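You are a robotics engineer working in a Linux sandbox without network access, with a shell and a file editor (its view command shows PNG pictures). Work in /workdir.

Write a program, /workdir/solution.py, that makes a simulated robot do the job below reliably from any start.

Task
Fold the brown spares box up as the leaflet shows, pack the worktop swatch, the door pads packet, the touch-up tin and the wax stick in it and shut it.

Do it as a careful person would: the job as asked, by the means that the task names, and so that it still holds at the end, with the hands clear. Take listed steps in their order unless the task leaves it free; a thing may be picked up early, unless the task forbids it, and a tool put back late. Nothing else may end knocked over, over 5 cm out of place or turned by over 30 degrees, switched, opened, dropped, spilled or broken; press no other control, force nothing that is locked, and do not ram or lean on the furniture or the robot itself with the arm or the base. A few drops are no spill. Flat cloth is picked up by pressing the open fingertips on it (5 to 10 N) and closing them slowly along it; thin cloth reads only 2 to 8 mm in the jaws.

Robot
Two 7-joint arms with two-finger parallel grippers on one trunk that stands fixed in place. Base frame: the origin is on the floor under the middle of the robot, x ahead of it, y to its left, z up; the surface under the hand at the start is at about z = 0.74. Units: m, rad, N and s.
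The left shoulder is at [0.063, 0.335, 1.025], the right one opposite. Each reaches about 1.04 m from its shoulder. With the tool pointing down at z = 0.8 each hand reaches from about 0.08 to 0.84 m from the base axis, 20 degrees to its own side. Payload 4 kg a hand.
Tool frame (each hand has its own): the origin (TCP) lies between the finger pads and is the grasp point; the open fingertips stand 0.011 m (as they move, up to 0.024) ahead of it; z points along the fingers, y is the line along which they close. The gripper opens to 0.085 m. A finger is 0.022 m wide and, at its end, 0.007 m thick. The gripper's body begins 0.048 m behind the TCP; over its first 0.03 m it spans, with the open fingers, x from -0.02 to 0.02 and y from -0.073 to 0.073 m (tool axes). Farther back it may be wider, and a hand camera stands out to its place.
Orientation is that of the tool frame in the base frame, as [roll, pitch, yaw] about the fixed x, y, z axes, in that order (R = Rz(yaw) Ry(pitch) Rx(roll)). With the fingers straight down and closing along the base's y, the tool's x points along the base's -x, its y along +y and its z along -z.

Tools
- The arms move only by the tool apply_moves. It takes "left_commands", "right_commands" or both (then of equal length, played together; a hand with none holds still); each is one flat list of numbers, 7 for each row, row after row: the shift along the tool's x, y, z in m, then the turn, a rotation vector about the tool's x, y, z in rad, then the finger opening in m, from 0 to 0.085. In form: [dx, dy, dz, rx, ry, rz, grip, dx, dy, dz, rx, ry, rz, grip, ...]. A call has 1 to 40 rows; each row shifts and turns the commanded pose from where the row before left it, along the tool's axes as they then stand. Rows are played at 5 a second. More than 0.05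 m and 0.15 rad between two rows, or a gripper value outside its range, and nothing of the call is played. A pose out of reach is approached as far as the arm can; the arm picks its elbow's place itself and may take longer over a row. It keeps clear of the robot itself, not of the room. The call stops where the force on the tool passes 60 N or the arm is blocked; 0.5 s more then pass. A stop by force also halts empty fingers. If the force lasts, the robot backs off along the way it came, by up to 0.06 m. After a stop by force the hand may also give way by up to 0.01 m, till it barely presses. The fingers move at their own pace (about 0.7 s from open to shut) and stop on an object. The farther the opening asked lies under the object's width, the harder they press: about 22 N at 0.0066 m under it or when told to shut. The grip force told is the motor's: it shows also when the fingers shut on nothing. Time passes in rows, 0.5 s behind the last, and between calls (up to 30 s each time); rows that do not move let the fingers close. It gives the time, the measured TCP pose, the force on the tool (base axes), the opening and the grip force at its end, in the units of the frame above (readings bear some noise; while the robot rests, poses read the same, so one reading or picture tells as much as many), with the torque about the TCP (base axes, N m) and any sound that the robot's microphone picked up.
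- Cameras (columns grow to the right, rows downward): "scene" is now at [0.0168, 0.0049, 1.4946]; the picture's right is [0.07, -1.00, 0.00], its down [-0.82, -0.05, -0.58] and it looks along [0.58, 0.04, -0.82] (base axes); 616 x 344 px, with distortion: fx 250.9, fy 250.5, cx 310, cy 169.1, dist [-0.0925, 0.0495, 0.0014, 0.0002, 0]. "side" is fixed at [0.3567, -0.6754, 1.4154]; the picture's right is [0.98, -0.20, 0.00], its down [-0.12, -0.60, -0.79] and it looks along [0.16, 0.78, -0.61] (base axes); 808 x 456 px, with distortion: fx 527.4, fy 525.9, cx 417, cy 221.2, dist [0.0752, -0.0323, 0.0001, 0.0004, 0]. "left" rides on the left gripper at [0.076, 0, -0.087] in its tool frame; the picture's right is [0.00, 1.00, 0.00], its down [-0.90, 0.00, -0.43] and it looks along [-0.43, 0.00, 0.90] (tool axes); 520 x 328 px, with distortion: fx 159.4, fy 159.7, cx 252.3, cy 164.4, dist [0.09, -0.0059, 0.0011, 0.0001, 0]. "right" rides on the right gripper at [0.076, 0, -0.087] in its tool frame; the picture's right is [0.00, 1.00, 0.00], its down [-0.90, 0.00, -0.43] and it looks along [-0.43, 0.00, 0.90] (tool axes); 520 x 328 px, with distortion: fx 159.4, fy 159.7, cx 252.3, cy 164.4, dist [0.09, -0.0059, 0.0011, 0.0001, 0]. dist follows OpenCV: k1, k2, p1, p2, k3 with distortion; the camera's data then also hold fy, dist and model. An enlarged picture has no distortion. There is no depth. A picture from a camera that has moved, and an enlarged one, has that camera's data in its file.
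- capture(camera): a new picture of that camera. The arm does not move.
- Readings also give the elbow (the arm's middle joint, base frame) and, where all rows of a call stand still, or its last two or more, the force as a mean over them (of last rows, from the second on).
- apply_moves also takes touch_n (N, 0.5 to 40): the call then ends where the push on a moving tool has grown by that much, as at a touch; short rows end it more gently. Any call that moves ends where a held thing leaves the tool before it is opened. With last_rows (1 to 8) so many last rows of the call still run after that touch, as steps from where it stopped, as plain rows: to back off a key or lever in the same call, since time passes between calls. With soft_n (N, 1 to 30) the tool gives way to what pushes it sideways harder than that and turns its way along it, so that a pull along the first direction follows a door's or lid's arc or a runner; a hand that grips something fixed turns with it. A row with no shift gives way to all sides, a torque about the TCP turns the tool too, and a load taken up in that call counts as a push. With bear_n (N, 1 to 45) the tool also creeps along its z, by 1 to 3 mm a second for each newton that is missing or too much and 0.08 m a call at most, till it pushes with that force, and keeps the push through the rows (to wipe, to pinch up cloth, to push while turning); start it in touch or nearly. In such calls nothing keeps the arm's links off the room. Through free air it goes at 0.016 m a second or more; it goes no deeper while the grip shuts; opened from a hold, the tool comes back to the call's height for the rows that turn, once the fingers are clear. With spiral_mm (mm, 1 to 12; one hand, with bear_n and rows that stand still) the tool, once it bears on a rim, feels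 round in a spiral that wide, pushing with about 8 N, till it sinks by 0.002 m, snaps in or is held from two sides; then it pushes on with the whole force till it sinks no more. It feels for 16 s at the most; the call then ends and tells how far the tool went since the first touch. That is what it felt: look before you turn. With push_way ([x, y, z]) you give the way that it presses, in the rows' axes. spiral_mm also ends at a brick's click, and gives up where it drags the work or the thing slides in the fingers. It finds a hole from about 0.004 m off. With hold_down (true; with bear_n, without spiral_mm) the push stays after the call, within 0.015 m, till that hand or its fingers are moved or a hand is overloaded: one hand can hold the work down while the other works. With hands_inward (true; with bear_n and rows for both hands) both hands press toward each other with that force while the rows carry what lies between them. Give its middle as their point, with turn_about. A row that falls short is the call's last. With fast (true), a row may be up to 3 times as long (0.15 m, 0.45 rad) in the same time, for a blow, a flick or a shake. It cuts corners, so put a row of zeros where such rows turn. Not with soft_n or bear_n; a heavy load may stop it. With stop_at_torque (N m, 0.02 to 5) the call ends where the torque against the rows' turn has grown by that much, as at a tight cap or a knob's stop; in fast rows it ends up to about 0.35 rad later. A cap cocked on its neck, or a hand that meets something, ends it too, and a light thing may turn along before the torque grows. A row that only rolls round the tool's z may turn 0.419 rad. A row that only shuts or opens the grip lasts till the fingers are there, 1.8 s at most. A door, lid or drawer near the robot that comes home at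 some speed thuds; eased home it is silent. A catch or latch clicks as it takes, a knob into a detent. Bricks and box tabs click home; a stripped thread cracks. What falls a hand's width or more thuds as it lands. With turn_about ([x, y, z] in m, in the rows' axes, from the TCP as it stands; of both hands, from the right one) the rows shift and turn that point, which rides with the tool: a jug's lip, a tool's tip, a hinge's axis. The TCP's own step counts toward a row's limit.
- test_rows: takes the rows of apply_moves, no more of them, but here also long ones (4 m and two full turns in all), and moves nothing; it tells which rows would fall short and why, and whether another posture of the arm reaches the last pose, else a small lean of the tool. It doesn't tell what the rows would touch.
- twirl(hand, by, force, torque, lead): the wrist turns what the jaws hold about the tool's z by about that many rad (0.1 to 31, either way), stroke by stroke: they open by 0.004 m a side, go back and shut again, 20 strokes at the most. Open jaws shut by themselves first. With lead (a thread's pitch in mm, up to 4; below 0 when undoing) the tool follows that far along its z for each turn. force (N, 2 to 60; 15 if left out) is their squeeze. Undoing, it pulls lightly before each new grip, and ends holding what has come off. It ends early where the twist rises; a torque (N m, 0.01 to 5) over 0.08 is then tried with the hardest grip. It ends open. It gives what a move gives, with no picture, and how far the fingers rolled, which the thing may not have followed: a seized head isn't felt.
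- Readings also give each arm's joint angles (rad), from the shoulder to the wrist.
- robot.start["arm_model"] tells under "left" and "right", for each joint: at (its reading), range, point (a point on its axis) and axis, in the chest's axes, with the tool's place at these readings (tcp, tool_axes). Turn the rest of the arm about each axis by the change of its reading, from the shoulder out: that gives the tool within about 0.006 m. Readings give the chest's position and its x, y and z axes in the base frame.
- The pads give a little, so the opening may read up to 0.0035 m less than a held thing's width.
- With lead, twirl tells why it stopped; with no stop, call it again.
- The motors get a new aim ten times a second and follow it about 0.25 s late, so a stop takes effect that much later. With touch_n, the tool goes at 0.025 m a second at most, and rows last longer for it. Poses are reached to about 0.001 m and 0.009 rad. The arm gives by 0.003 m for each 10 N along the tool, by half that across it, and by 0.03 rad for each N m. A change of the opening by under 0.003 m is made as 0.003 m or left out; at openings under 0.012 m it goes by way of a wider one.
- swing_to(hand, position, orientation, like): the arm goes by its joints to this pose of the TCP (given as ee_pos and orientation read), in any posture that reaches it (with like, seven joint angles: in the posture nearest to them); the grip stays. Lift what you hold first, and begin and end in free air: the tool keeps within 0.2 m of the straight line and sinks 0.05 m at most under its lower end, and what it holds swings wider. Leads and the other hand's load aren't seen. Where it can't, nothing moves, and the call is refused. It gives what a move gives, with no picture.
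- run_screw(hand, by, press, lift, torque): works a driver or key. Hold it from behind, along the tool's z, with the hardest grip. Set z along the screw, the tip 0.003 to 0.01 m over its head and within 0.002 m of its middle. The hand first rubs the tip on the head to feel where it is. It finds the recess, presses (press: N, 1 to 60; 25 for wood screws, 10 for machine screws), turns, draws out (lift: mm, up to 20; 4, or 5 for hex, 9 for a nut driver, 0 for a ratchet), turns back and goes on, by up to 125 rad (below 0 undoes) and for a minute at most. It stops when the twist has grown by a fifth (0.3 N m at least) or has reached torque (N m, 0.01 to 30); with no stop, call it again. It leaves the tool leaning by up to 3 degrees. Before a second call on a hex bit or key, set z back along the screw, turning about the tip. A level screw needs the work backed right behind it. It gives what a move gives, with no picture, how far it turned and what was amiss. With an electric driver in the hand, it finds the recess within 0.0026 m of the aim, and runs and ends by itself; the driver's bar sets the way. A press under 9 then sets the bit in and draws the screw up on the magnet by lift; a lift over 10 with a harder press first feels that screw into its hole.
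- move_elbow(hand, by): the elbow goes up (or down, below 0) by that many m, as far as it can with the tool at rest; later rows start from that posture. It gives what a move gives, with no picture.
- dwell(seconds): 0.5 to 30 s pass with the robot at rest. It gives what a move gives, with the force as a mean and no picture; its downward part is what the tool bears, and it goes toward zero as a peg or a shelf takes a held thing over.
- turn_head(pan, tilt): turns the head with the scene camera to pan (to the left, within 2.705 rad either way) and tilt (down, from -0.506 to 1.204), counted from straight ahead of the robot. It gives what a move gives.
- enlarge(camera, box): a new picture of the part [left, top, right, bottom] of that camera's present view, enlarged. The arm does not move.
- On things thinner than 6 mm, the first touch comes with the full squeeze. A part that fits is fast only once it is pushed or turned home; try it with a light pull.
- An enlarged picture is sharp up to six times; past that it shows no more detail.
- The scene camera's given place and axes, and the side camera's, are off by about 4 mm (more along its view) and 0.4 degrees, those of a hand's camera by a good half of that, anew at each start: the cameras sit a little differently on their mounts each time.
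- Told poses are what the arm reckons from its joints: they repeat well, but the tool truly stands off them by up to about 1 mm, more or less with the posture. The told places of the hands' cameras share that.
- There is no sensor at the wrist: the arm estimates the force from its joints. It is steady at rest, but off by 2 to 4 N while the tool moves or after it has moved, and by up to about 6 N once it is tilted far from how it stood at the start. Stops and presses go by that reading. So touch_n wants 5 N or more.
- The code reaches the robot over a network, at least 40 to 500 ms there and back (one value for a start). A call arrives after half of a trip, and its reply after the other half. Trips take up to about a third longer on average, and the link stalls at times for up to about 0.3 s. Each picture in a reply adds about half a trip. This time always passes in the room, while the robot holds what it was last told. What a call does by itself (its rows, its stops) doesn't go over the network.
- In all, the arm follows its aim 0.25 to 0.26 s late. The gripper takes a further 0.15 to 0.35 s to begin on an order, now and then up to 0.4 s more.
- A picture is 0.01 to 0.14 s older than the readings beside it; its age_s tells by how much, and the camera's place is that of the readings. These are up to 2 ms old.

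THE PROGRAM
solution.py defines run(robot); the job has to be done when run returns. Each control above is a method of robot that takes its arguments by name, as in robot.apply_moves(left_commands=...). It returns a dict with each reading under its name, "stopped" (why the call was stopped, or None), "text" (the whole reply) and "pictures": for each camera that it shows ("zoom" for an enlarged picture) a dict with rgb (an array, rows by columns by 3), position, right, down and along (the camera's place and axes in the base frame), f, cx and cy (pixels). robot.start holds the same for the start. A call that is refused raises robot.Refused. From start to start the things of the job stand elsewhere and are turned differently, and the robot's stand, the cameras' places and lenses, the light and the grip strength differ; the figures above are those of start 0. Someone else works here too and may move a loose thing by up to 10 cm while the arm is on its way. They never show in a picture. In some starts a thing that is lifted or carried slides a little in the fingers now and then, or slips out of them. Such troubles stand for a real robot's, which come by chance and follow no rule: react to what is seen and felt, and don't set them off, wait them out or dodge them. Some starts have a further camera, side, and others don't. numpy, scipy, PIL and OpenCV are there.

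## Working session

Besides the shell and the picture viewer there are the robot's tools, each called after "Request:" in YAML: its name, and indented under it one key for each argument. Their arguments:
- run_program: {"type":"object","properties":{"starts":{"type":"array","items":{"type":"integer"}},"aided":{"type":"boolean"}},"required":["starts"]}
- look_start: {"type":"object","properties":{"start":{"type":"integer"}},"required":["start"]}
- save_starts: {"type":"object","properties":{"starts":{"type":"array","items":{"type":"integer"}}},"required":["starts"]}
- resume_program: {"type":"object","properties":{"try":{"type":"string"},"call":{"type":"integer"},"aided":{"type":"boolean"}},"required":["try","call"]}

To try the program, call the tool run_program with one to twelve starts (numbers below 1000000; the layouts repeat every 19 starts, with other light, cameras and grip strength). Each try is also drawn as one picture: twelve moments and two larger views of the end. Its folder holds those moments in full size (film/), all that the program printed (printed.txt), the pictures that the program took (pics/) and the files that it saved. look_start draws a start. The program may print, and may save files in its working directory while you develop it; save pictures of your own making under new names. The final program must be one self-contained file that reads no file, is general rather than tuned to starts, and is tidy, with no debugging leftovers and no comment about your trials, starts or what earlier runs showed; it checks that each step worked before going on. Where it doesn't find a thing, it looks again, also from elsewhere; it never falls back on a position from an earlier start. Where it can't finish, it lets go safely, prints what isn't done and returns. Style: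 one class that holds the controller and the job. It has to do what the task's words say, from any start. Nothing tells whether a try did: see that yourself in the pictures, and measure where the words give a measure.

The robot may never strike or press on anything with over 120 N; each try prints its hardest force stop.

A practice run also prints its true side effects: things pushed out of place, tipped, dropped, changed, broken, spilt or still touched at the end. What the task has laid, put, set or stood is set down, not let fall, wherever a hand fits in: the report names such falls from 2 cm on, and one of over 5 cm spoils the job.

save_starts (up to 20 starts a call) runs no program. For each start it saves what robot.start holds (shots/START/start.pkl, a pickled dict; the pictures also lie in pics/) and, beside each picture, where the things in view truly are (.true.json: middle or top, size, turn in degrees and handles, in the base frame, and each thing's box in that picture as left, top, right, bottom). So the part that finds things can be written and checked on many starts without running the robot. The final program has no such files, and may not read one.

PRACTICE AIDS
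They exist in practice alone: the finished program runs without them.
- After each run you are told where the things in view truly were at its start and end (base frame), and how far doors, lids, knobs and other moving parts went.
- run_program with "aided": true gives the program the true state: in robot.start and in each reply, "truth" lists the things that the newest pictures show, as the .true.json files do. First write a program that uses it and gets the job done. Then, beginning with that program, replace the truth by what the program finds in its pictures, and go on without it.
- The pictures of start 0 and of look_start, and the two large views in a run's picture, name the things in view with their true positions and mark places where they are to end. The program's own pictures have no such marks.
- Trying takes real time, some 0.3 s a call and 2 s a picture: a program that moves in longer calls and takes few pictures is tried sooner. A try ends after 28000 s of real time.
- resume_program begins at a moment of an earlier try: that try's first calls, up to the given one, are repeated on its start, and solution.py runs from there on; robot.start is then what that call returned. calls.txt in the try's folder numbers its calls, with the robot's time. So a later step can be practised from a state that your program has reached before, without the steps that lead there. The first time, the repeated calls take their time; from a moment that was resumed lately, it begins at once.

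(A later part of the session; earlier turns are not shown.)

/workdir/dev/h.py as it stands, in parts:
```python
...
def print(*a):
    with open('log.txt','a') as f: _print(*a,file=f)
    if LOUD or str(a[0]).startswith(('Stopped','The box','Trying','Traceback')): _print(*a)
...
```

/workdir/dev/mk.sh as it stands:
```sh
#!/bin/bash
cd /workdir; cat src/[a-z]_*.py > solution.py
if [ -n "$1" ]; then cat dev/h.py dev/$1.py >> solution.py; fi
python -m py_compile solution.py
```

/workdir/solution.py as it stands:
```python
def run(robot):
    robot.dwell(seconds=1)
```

Request:
resume_program:
  try: "runs/095_start1915"
  call: 585

```text
start 1915: the program ran to its end; ended at 982 s after 1 calls; force stops 0; side effects: none; picture: runs/096_start1915/film.png
truly, at the start (base frame, m): brown spares box middle [0.599, 0.112, 0.741], turned 167.0 degrees; worktop swatch middle [0.795, 0.302, 0.75], turned 44.0 degrees; brown spares box inside top [0.598, 0.11, 0.743], turned 167.0 degrees; door pads packet middle [0.575, -0.325, 0.75], turned -92.0 degrees; touch-up tin middle [0.491, 0.361, 0.753], turned -88.0 degrees; wax stick middle [0.676, 0.381, 0.749], turned -124.0 degrees; brown spares box lid middle [0.547, -0.105, 0.741], turned to 0.0 degrees (shut 90.0, open 0.0); brown spares box lid flap middle [0.523, -0.207, 0.741], turned to 0.0 degrees (shut 90.0, open 0.0); brown spares box right lid wing middle [0.441, -0.084, 0.741], turned to 0.0 degrees (shut 90.0, open 0.0); brown spares box right front ear middle [0.509, 0.249, 0.741], turned to -0.0 degrees (shut 90.0, open 0.0); brown spares box left lid wing middle [0.652, -0.134, 0.741], turned to 0.0 degrees (shut 90.0, open 0.0); brown spares box back wall middle [0.572, 0.001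, 0.741], turned to -0.0 degrees (shut 90.0, open 0.0); brown spares box inner wall middle [0.639, 0.283, 0.741], turned to -0.0 degrees (shut 90.0, open 0.0); brown spares box wall top middle [0.632, 0.253, 0.741], turned to -0.0 degrees (shut 90.0, open 0.0); brown spares box right back ear middle [0.457, 0.03, 0.741], turned to 0.0 degrees (shut 90.0, open 0.0); brown spares box front wall middle [0.625, 0.223, 0.741], turned to -0.0 degrees (shut 90.0, open 0.0)
truly, at the end (base frame, m): brown spares box middle [0.466, 0.066, 0.741], turned -180.0 degrees; worktop swatch middle [0.439, 0.096, 0.753], turned 90.0 degrees; brown spares box inside top [0.466, 0.064, 0.743], turned -180.0 degrees; door pads packet middle [0.495, 0.032, 0.753], turned -90.0 degrees; touch-up tin middle [0.433, 0.023, 0.756], turned -46.0 degrees; wax stick middle [0.516, 0.379, 0.749], turned -180.0 degrees; brown spares box lid flap middle [0.467, -0.217, 0.867], turned to 51.2 degrees (shut 90.0, open 0.0); brown spares box right lid wing middle [0.382, -0.135, 0.826], turned to 95.6 degrees (shut 90.0, open 0.0); brown spares box wall top middle [0.466, 0.149, 0.797], turned to 85.1 degrees (shut 90.0, open 0.0); brown spares box lid middle [0.467, -0.142, 0.806], turned to 1.8 degrees (shut 90.0, open 0.0); brown spares box right front ear middle [0.403, 0.149, 0.77], turned to 89.6 degrees (shut 90.0, open 0.0); brown spares box front wall middle [0.466, 0.153, 0.769], turned to 89.5 degrees (shut 90.0, open 0.0); brown spares box inner wall middle [0.466, 0.145, 0.77], turned to 94.1 degrees (shut 90.0, open 0.0); brown spares box left lid wing middle [0.551, -0.134, 0.826], turned to 96.8 degrees (shut 90.0, open 0.0); brown spares box left front ear middle [0.529, 0.149,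 0.77], turned to 89.6 degrees (shut 90.0, open 0.0)
truly, parts that move: brown spares box lid turns from 90 (shut) to 0 (open) degrees: 0 at the start, 0 to 8.3 on the way, 1.8 at the end; brown spares box lid flap turns from 90 (shut) to 0 (open) degrees: 0 at the start, 0 to 92.8 on the way, 51.2 at the end; brown spares box right lid wing turns from 90 (shut) to 0 (open) degrees: 0 at the start, 0 to 167.1 on the way, 95.6 at the end; brown spares box right front ear turns from 90 (shut) to 0 (open) degrees: -0 at the start, -40.2 to 160.1 on the way, 89.6 at the end; brown spares box left lid wing turns from 90 (shut) to 0 (open) degrees: 0 at the start, 0 to 169.5 on the way, 96.8 at the end; brown spares box back wall turns from 90 (shut) to 0 (open) degrees: -0 at the start, -0.1 to 68.9 on the way, 26.9 at the end; brown spares box inner wall turns from 90 (shut) to 0 (open) degrees: -0 at the start, -0 to 124.9 on the way, 94.1 at the end; brown spares box wall top turns from 90 (shut) to 0 (open) degrees: -0 at the start, -0 to 89.3 on the way, 85.1 at the end
```

Request:
resume_program:
  try: "runs/095_start1915"
  call: 601

```text
start 1915: the program ran to its end; ended at 1004 s after 1 calls; force stops 0; side effects: spare wax was dropped, not set down; wax stick was let fall 5 cm into its place; picture: runs/097_start1915/film.png
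truly, at the start (base frame, m): brown spares box middle [0.599, 0.112, 0.741], turned 167.0 degrees; worktop swatch middle [0.795, 0.302, 0.75], turned 44.0 degrees; brown spares box inside top [0.598, 0.11, 0.743], turned 167.0 degrees; door pads packet middle [0.575, -0.325, 0.75], turned -92.0 degrees; touch-up tin middle [0.491, 0.361, 0.753], turned -88.0 degrees; wax stick middle [0.676, 0.381, 0.749], turned -124.0 degrees; brown spares box lid middle [0.547, -0.105, 0.741], turned to 0.0 degrees (shut 90.0, open 0.0); brown spares box lid flap middle [0.523, -0.207, 0.741], turned to 0.0 degrees (shut 90.0, open 0.0); brown spares box right lid wing middle [0.441, -0.084, 0.741], turned to 0.0 degrees (shut 90.0, open 0.0); brown spares box right front ear middle [0.509, 0.249, 0.741], turned to -0.0 degrees (shut 90.0, open 0.0); brown spares box left lid wing middle [0.652, -0.134, 0.741], turned to 0.0 degrees (shut 90.0, open 0.0); brown spares box back wall middle [0.572, 0.001, 0.741], turned to -0.0 degrees (shut 90.0, open 0.0); brown spares box inner wall middle [0.639, 0.283, 0.741], turned to -0.0 degrees (shut 90.0, open 0.0); brown spares box wall top middle [0.632, 0.253, 0.741], turned to -0.0 degrees (shut 90.0, open 0.0); brown spares box right back ear middle [0.457, 0.03, 0.741], turned to 0.0 degrees (shut 90.0, open 0.0); brown spares box front wall middle [0.625, 0.223, 0.741], turned to -0.0 degrees (shut 90.0, open 0.0)
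truly, at the end (base frame, m): brown spares box middle [0.466, 0.066, 0.741], turned -180.0 degrees; worktop swatch middle [0.439, 0.096, 0.753], turned 90.0 degrees; brown spares box inside top [0.466, 0.064, 0.743], turned -180.0 degrees; door pads packet middle [0.495, 0.032, 0.753], turned -90.0 degrees; touch-up tin middle [0.433, 0.023, 0.756], turned -46.0 degrees; wax stick middle [0.505, 0.095, 0.752], turned -180.0 degrees; brown spares box wall top middle [0.466, 0.149, 0.797], turned to 85.1 degrees (shut 90.0, open 0.0); brown spares box left front ear middle [0.529, 0.149, 0.77], turned to 89.6 degrees (shut 90.0, open 0.0); brown spares box left side middle [0.558, 0.066, 0.769], turned to 88.9 degrees (shut 90.0, open 0.0); brown spares box inner wall middle [0.466, 0.145, 0.77], turned to 94.1 degrees (shut 90.0, open 0.0); brown spares box front wall middle [0.466, 0.153, 0.769], turned to 89.5 degrees (shut 90.0, open 0.0); brown spares box left back ear middle [0.529, -0.021, 0.77], turned to 83.1 degrees (shut 90.0, open 0.0); brown spares box right side middle [0.374, 0.066, 0.769], turned to 88.9 degrees (shut 90.0, open 0.0); brown spares box right back ear middle [0.403, -0.021, 0.77], turned to 82.5 degrees (shut 90.0, open 0.0); brown spares box back wall middle [0.466, -0.046, 0.754], turned to 26.9 degrees (shut 90.0, open 0.0); brown spares box left lid wing middle [0.551, -0.134, 0.826], turned to 96.8 degrees (shut 90.0, open 0.0)
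truly, parts that move: brown spares box lid turns from 90 (shut) to 0 (open) degrees: 0 at the start, 0 to 1.8 on the way, 1.8 at the end; brown spares box lid flap turns from 90 (shut) to 0 (open) degrees: 0 at the start, 0 to 51.2 on the way, 51.2 at the end; brown spares box right lid wing turns from 90 (shut) to 0 (open) degrees: 0 at the start, 0 to 95.6 on the way, 95.6 at the end; brown spares box right front ear turns from 90 (shut) to 0 (open) degrees: -0 at the start, -0 to -0 on the way, -0 at the end; brown spares box left lid wing turns from 90 (shut) to 0 (open) degrees: 0 at the start, 0 to 96.8 on the way, 96.8 at the end; brown spares box back wall turns from 90 (shut) to 0 (open) degrees: -0 at the start, -0 to 26.9 on the way, 26.9 at the end; brown spares box inner wall turns from 90 (shut) to 0 (open) degrees: -0 at the start, -0 to 94.1 on the way, 94.1 at the end; brown spares box wall top turns from 90 (shut) to 0 (open) degrees: -0 at the start, -0 to 85.1 on the way, 85.1 at the end
```

```bash
cd /workdir; awk '$1>=586 && $1<=601' runs/095_start1915/forces.txt | cut -c1-45; ls runs/095_start1915/pics | grep zoom.png | tail -12
```

```text
586 apply 983 [ 1  1 -2] [-1 -1  1] [ 27  31 
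587 apply 985 [ 1  0 -3] [ 0 -1  0] [ 23  41 
588 apply 985 [ 1  0 -4] [ 0 -1  0] [ 22  41 
589 apply 986 [ 1  1 -3] [ 0 -2  0] [ 21  43 
590 apply 988 [ 1  1 -3] [ 0 -1  0] [ 18  47 
591 apply 990 [ 1  1 -3] [ 0 -1  0] [ 18  47 
592 apply 991 [ 0  0 -3] [ 0 -1  0] [ 21  44 
593 apply 993 [ 1  1 -2] [ 0 -2  0] [ 43  42 
594 apply 995 [ 2  1 -1] [ 0 -2  1] [ 54  48 
595 apply 996 [ 2  0 -1] [ 0 -2  1] [ 54  48 
597 apply 998 [-1  1 -1] [ 0 -2  1] [ 52  51 
598 apply 1000 [ 0  1 -2] [ 0 -2  1] [ 52  51
599 apply 1000 [ 0  1 -2] [ 0 -2  1] [ 52  51
600 apply 1002 [-1  1 -2] [ 0 -2  1] [ 55  44
662_zoom.png
663_zoom.png
667_zoom.png
668_zoom.png
669_zoom.png
691_zoom.png
692_zoom.png
693_zoom.png
694_zoom.png
698_zoom.png
699_zoom.png
700_zoom.png
```

```bash
cd /workdir; dev/mk.sh; awk 'length>120{print FILENAME": "FNR}' solution.py; python - <<'P'
import ast,re,collections
s=open('/workdir/solution.py').read(); t=ast.parse(s)
words=collections.Counter(re.findall(r'[A-Za-z_]\w*',s))
names=set()
for n in ast.walk(t):
    if isinstance(n,(ast.FunctionDef,ast.ClassDef)): names.add(n.name)
    if isinstance(n,ast.Name) and isinstance(n.ctx,ast.Store): names.add(n.id)
    if isinstance(n,ast.alias): names.add(n.asname or n.name)
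print('once only:',[n for n in names if words[n]<2])
for f in ast.walk(t):
    if isinstance(f,ast.FunctionDef):
        st={n.id for n in ast.walk(f) if isinstance(n,ast.Name) and isinstance(n.ctx,ast.Store)}|{a.arg for a in f.args.args}
        ld={n.id for n in ast.walk(f) if isinstance(n,ast.Name) and isinstance(n.ctx,ast.Load)}
        if st-ld-{'_','self'}: print(f.name,st-ld-{'_','self'})
print(len(s.splitlines()),'lines')
P
grep -n -i -E 'open\(|pickle|truth|trial|start [0-9]|run [0-9]' solution.py; cp solution.py dev/solution_098.py; cp -r src dev/src_098
```

```text
once only: ['__init__']
1424 lines
315:    def score(trial):
316:        points = rims(frame, trial)[0]
```

Request:
run_program:
  starts: [2020,2021,2022]

```text
start 2020: the program ran to its end; ended at 939 s after 506 calls; force stops 0; side effects: none; picture: runs/098_start2020/film.png
truly, at the start (base frame, m): brown spares box middle [0.538, 0.122, 0.741], turned 177.0 degrees; worktop swatch middle [0.539, 0.422, 0.75], turned 93.0 degrees; brown spares box inside top [0.537, 0.12, 0.743], turned 177.0 degrees; door pads packet middle [0.436, -0.293, 0.75], turned 134.0 degrees; touch-up tin middle [0.791, 0.324, 0.753], turned -152.0 degrees; wax stick middle [0.404, 0.339, 0.749], turned 158.0 degrees; brown spares box right lid wing middle [0.416, -0.098, 0.741], turned to 0.0 degrees (shut 90.0, open 0.0); brown spares box right back ear middle [0.412, 0.017, 0.741], turned to 0.0 degrees (shut 90.0, open 0.0); brown spares box lid middle [0.524, -0.101, 0.741], turned to 0.0 degrees (shut 90.0, open 0.0); brown spares box back wall middle [0.531, 0.008, 0.741], turned to -0.0 degrees (shut 90.0, open 0.0); brown spares box inner wall middle [0.548, 0.297, 0.741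], turned to -0.0 degrees (shut 90.0, open 0.0); brown spares box lid flap middle [0.518, -0.205, 0.741], turned to 0.0 degrees (shut 90.0, open 0.0); brown spares box right side middle [0.419, 0.129, 0.741], turned to 0.0 degrees (shut 90.0, open 0.0); brown spares box left lid wing middle [0.632, -0.111, 0.741], turned to 0.0 degrees (shut 90.0, open 0.0); brown spares box wall top middle [0.546, 0.267, 0.741], turned to -0.0 degrees (shut 90.0, open 0.0); brown spares box left back ear middle [0.65, 0.003, 0.741], turned to 0.0 degrees (shut 90.0, open 0.0)
truly, at the end (base frame, m): brown spares box middle [0.465, 0.063, 0.741], turned -179.0 degrees; worktop swatch middle [0.438, 0.094, 0.753], turned 90.0 degrees; brown spares box inside top [0.465, 0.062, 0.743], turned -179.0 degrees; door pads packet middle [0.495, 0.03, 0.753], turned 90.0 degrees; touch-up tin middle [0.434, 0.021, 0.756], turned -104.0 degrees; wax stick middle [0.504, 0.094, 0.752], turned -179.0 degrees; brown spares box wall top middle [0.464, 0.147, 0.797], turned to 89.8 degrees (shut 90.0, open 0.0); brown spares box front wall middle [0.464, 0.15, 0.769], turned to 89.5 degrees (shut 90.0, open 0.0); brown spares box right front ear middle [0.402, 0.146, 0.769], turned to 89.6 degrees (shut 90.0, open 0.0); brown spares box inner wall middle [0.464, 0.143, 0.769], turned to 89.5 degrees (shut 90.0, open 0.0); brown spares box lid flap middle [0.464, 0.14, 0.767], turned to 87.8 degrees (shut 90.0, open 0.0); brown spares box left front ear middle [0.526, 0.148, 0.769], turned to 89.6 degrees (shut 90.0, open 0.0); brown spares box lid middle [0.465, 0.058, 0.793], turned to 92.3 degrees (shut 90.0, open 0.0); brown spares box right lid wing middle [0.38, 0.06, 0.772], turned to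 96.2 degrees (shut 90.0, open 0.0); brown spares box right side middle [0.373, 0.062, 0.769], turned to 89.5 degrees (shut 90.0, open 0.0); brown spares box left lid wing middle [0.549, 0.062, 0.772], turned to 98.7 degrees (shut 90.0, open 0.0)
truly, parts that move: brown spares box right lid wing turns from 90 (shut) to 0 (open) degrees: 0 at the start, 0 to 167.5 on the way, 96.2 at the end; brown spares box right back ear turns from 90 (shut) to 0 (open) degrees: 0 at the start, -41.9 to 160.2 on the way, 89.6 at the end; brown spares box lid turns from 90 (shut) to 0 (open) degrees: 0 at the start, -0.4 to 92.3 on the way, 92.3 at the end; brown spares box back wall turns from 90 (shut) to 0 (open) degrees: -0 at the start, -0.1 to 90.5 on the way, 90 at the end; brown spares box inner wall turns from 90 (shut) to 0 (open) degrees: -0 at the start, -0 to 124.2 on the way, 89.5 at the end; brown spares box lid flap turns from 90 (shut) to 0 (open) degrees: 0 at the start, 0 to 104.3 on the way, 87.8 at the end; brown spares box right side turns from 90 (shut) to 0 (open) degrees: 0 at the start, -0.1 to 150.3 on the way, 89.5 at the end; brown spares box left lid wing turns from 90 (shut) to 0 (open) degrees: 0 at the start, 0 to 172 on the way, 98.7 at the end
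The box is folded, packed and shut.

start 2021: the program ran to its end; ended at 890 s after 535 calls; force stops 0; side effects: none; picture: runs/098_start2021/film.png
truly, at the start (base frame, m): brown spares box middle [0.552, 0.017, 0.741], turned 154.0 degrees; worktop swatch middle [0.72, 0.349, 0.75], turned -79.0 degrees; brown spares box inside top [0.551, 0.015, 0.743], turned 154.0 degrees; door pads packet middle [0.598, -0.31, 0.75], turned 44.0 degrees; touch-up tin middle [0.514, 0.268, 0.753], turned 5.0 degrees; wax stick middle [0.789, 0.141, 0.749], turned 139.0 degrees; brown spares box lid middle [0.453, -0.183, 0.741], turned to -0.0 degrees (shut 90.0, open 0.0); brown spares box left lid wing middle [0.548, -0.234, 0.741], turned to 0.0 degrees (shut 90.0, open 0.0); brown spares box back wall middle [0.501, -0.085, 0.741], turned to -0.0 degrees (shut 90.0, open 0.0); brown spares box left back ear middle [0.609, -0.137, 0.741], turned to 0.0 degrees (shut 90.0, open 0.0); brown spares box lid flap middle [0.406, -0.276, 0.741], turned to 0.0 degrees (shut 90.0, open 0.0); brown spares box right lid wing middle [0.354, -0.138, 0.741], turned to 0.0 degrees (shut 90.0, open 0.0); brown spares box right front ear middle [0.496, 0.171, 0.741], turned to -0.0 degrees (shut 90.0, open 0.0); brown spares box right back ear middle [0.396, -0.031, 0.741], turned to 0.0 degrees (shut 90.0, open 0.0); brown spares box left side middle [0.659, -0.036, 0.741], turned to -0.0 degrees (shut 90.0, open 0.0); brown spares box inner wall middle [0.63, 0.174, 0.741], turned to -0.0 degrees (shut 90.0, open 0.0)
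truly, at the end (base frame, m): brown spares box middle [0.517, 0.065, 0.741], turned 180.0 degrees; worktop swatch middle [0.489, 0.094, 0.753], turned 90.0 degrees; brown spares box inside top [0.517, 0.064, 0.743], turned 180.0 degrees; door pads packet middle [0.545, 0.028, 0.753], turned -90.0 degrees; touch-up tin middle [0.483, 0.022, 0.756], turned 43.0 degrees; wax stick middle [0.555, 0.095, 0.752], turned -180.0 degrees; brown spares box wall top middle [0.517, 0.149, 0.797], turned to 87.1 degrees (shut 90.0, open 0.0); brown spares box front wall middle [0.517, 0.152, 0.769], turned to 89.5 degrees (shut 90.0, open 0.0); brown spares box right front ear middle [0.454, 0.149, 0.769], turned to 89.6 degrees (shut 90.0, open 0.0); brown spares box inner wall middle [0.517, 0.145, 0.77], turned to 92.2 degrees (shut 90.0, open 0.0); brown spares box lid flap middle [0.517, 0.141, 0.767], turned to 87.9 degrees (shut 90.0, open 0.0); brown spares box left front ear middle [0.579, 0.149, 0.769], turned to 89.6 degrees (shut 90.0, open 0.0); brown spares box lid middle [0.517, 0.06, 0.793], turned to 92.3 degrees (shut 90.0, open 0.0); brown spares box right lid wing middle [0.432, 0.063, 0.772], turned to 95.1 degrees (shut 90.0, open 0.0); brown spares box right side middle [0.425, 0.065, 0.769], turned to 89.5 degrees (shut 90.0, open 0.0); brown spares box left lid wing middle [0.6, 0.063, 0.772], turned to 98.5 degrees (shut 90.0, open 0.0)
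truly, parts that move: brown spares box lid turns from 90 (shut) to 0 (open) degrees: -0 at the start, -0.4 to 92.3 on the way, 92.3 at the end; brown spares box left lid wing turns from 90 (shut) to 0 (open) degrees: 0 at the start, 0 to 172 on the way, 98.5 at the end; brown spares box back wall turns from 90 (shut) to 0 (open) degrees: -0 at the start, -0.2 to 90.5 on the way, 90 at the end; brown spares box left back ear turns from 90 (shut) to 0 (open) degrees: 0 at the start, -45.7 to 162.3 on the way, 89.6 at the end; brown spares box lid flap turns from 90 (shut) to 0 (open) degrees: 0 at the start, 0 to 101 on the way, 87.9 at the end; brown spares box right lid wing turns from 90 (shut) to 0 (open) degrees: 0 at the start, 0 to 166.3 on the way, 95.1 at the end; brown spares box right front ear turns from 90 (shut) to 0 (open) degrees: -0 at the start, -39 to 162 on the way, 89.6 at the end; brown spares box right back ear turns from 90 (shut) to 0 (open) degrees: 0 at the start, -39 to 159.7 on the way, 89.6 at the end
The box is folded, packed and shut.

start 2022: the program ran to its end; ended at 847 s after 484 calls; force stops 0; side effects: none; picture: runs/098_start2022/film.png
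truly, at the start (base frame, m): brown spares box middle [0.547, -0.064, 0.741], turned 171.0 degrees; worktop swatch middle [0.557, 0.339, 0.75], turned 145.0 degrees; brown spares box inside top [0.547, -0.065, 0.743], turned 171.0 degrees; door pads packet middle [0.525, -0.529, 0.75], turned 80.0 degrees; touch-up tin middle [0.463, 0.201, 0.753], turned -89.0 degrees; wax stick middle [0.756, 0.289, 0.749], turned -133.0 degrees; brown spares box inner wall middle [0.573, 0.11, 0.741], turned to -0.0 degrees (shut 90.0, open 0.0); brown spares box wall top middle [0.569, 0.08, 0.741], turned to -0.0 degrees (shut 90.0, open 0.0); brown spares box right front ear middle [0.446, 0.066, 0.741], turned to -0.0 degrees (shut 90.0, open 0.0); brown spares box front wall middle [0.564, 0.049, 0.741], turned to -0.0 degrees (shut 90.0, open 0.0); brown spares box right back ear middle [0.412, -0.157, 0.741], turned to 0.0 degrees (shut 90.0, open 0.0); brown spares box back wall middle [0.53, -0.177, 0.741], turned to -0.0 degrees (shut 90.0, open 0.0); brown spares box right side middle [0.429, -0.046, 0.741], turned to 0.0 degrees (shut 90.0, open 0.0); brown spares box left front ear middle [0.682, 0.03, 0.741], turned to -0.0 degrees (shut 90.0, open 0.0); brown spares box right lid wing middle [0.405, -0.271, 0.741], turned to 0.0 degrees (shut 90.0, open 0.0); brown spares box lid middle [0.513, -0.284, 0.741], turned to 0.0 degrees (shut 90.0, open 0.0)
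truly, at the end (base frame, m): brown spares box middle [0.464, 0.061, 0.741], turned -179.0 degrees; worktop swatch middle [0.436, 0.09, 0.753], turned -89.0 degrees; brown spares box inside top [0.464, 0.059, 0.743], turned -179.0 degrees; door pads packet middle [0.493, 0.027, 0.753], turned 91.0 degrees; touch-up tin middle [0.432, 0.018, 0.756], turned -46.0 degrees; wax stick middle [0.502, 0.091, 0.752], turned -179.0 degrees; brown spares box wall top middle [0.464, 0.144, 0.797], turned to 85.3 degrees (shut 90.0, open 0.0); brown spares box front wall middle [0.464, 0.147, 0.769], turned to 89.5 degrees (shut 90.0, open 0.0); brown spares box right front ear middle [0.401, 0.143, 0.769], turned to 89.6 degrees (shut 90.0, open 0.0); brown spares box inner wall middle [0.464, 0.14, 0.77], turned to 94.0 degrees (shut 90.0, open 0.0); brown spares box lid flap middle [0.464, 0.137, 0.767], turned to 87.8 degrees (shut 90.0, open 0.0); brown spares box left front ear middle [0.526, 0.144, 0.769], turned to 89.6 degrees (shut 90.0, open 0.0); brown spares box lid middle [0.464, 0.056, 0.793], turned to 92.3 degrees (shut 90.0, open 0.0); brown spares box right lid wing middle [0.379, 0.057, 0.772], turned to 95.4 degrees (shut 90.0, open 0.0); brown spares box right side middle [0.373, 0.06, 0.769], turned to 89.5 degrees (shut 90.0, open 0.0); brown spares box left lid wing middle [0.549, 0.059, 0.772], turned to 96.9 degrees (shut 90.0, open 0.0)
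truly, parts that move: brown spares box inner wall turns from 90 (shut) to 0 (open) degrees: -0 at the start, -0 to 124.4 on the way, 94 at the end; brown spares box wall top turns from 90 (shut) to 0 (open) degrees: -0 at the start, -0 to 91.2 on the way, 85.3 at the end; brown spares box right front ear turns from 90 (shut) to 0 (open) degrees: -0 at the start, -39.4 to 157.2 on the way, 89.6 at the end; brown spares box front wall turns from 90 (shut) to 0 (open) degrees: -0 at the start, -0 to 90.8 on the way, 89.5 at the end; brown spares box right back ear turns from 90 (shut) to 0 (open) degrees: 0 at the start, -39.4 to 160.4 on the way, 89.6 at the end; brown spares box back wall turns from 90 (shut) to 0 (open) degrees: -0 at the start, -0.1 to 90.5 on the way, 90 at the end; brown spares box right side turns from 90 (shut) to 0 (open) degrees: 0 at the start, -0.1 to 149.7 on the way, 89.5 at the end; brown spares box left front ear turns from 90 (shut) to 0 (open) degrees: -0 at the start, -39.9 to 161 on the way, 89.6 at the end
The box is folded, packed and shut.
```

```bash
cd /workdir && cmp solution.py dev/solution_098.py && echo same && wc -l solution.py && ls runs | tail -8
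```

```text
same
1424 solution.py
093_start1917
094_start1917
095_start1915
096_start1915
097_start1915
098_start2020
098_start2021
098_start2022
```

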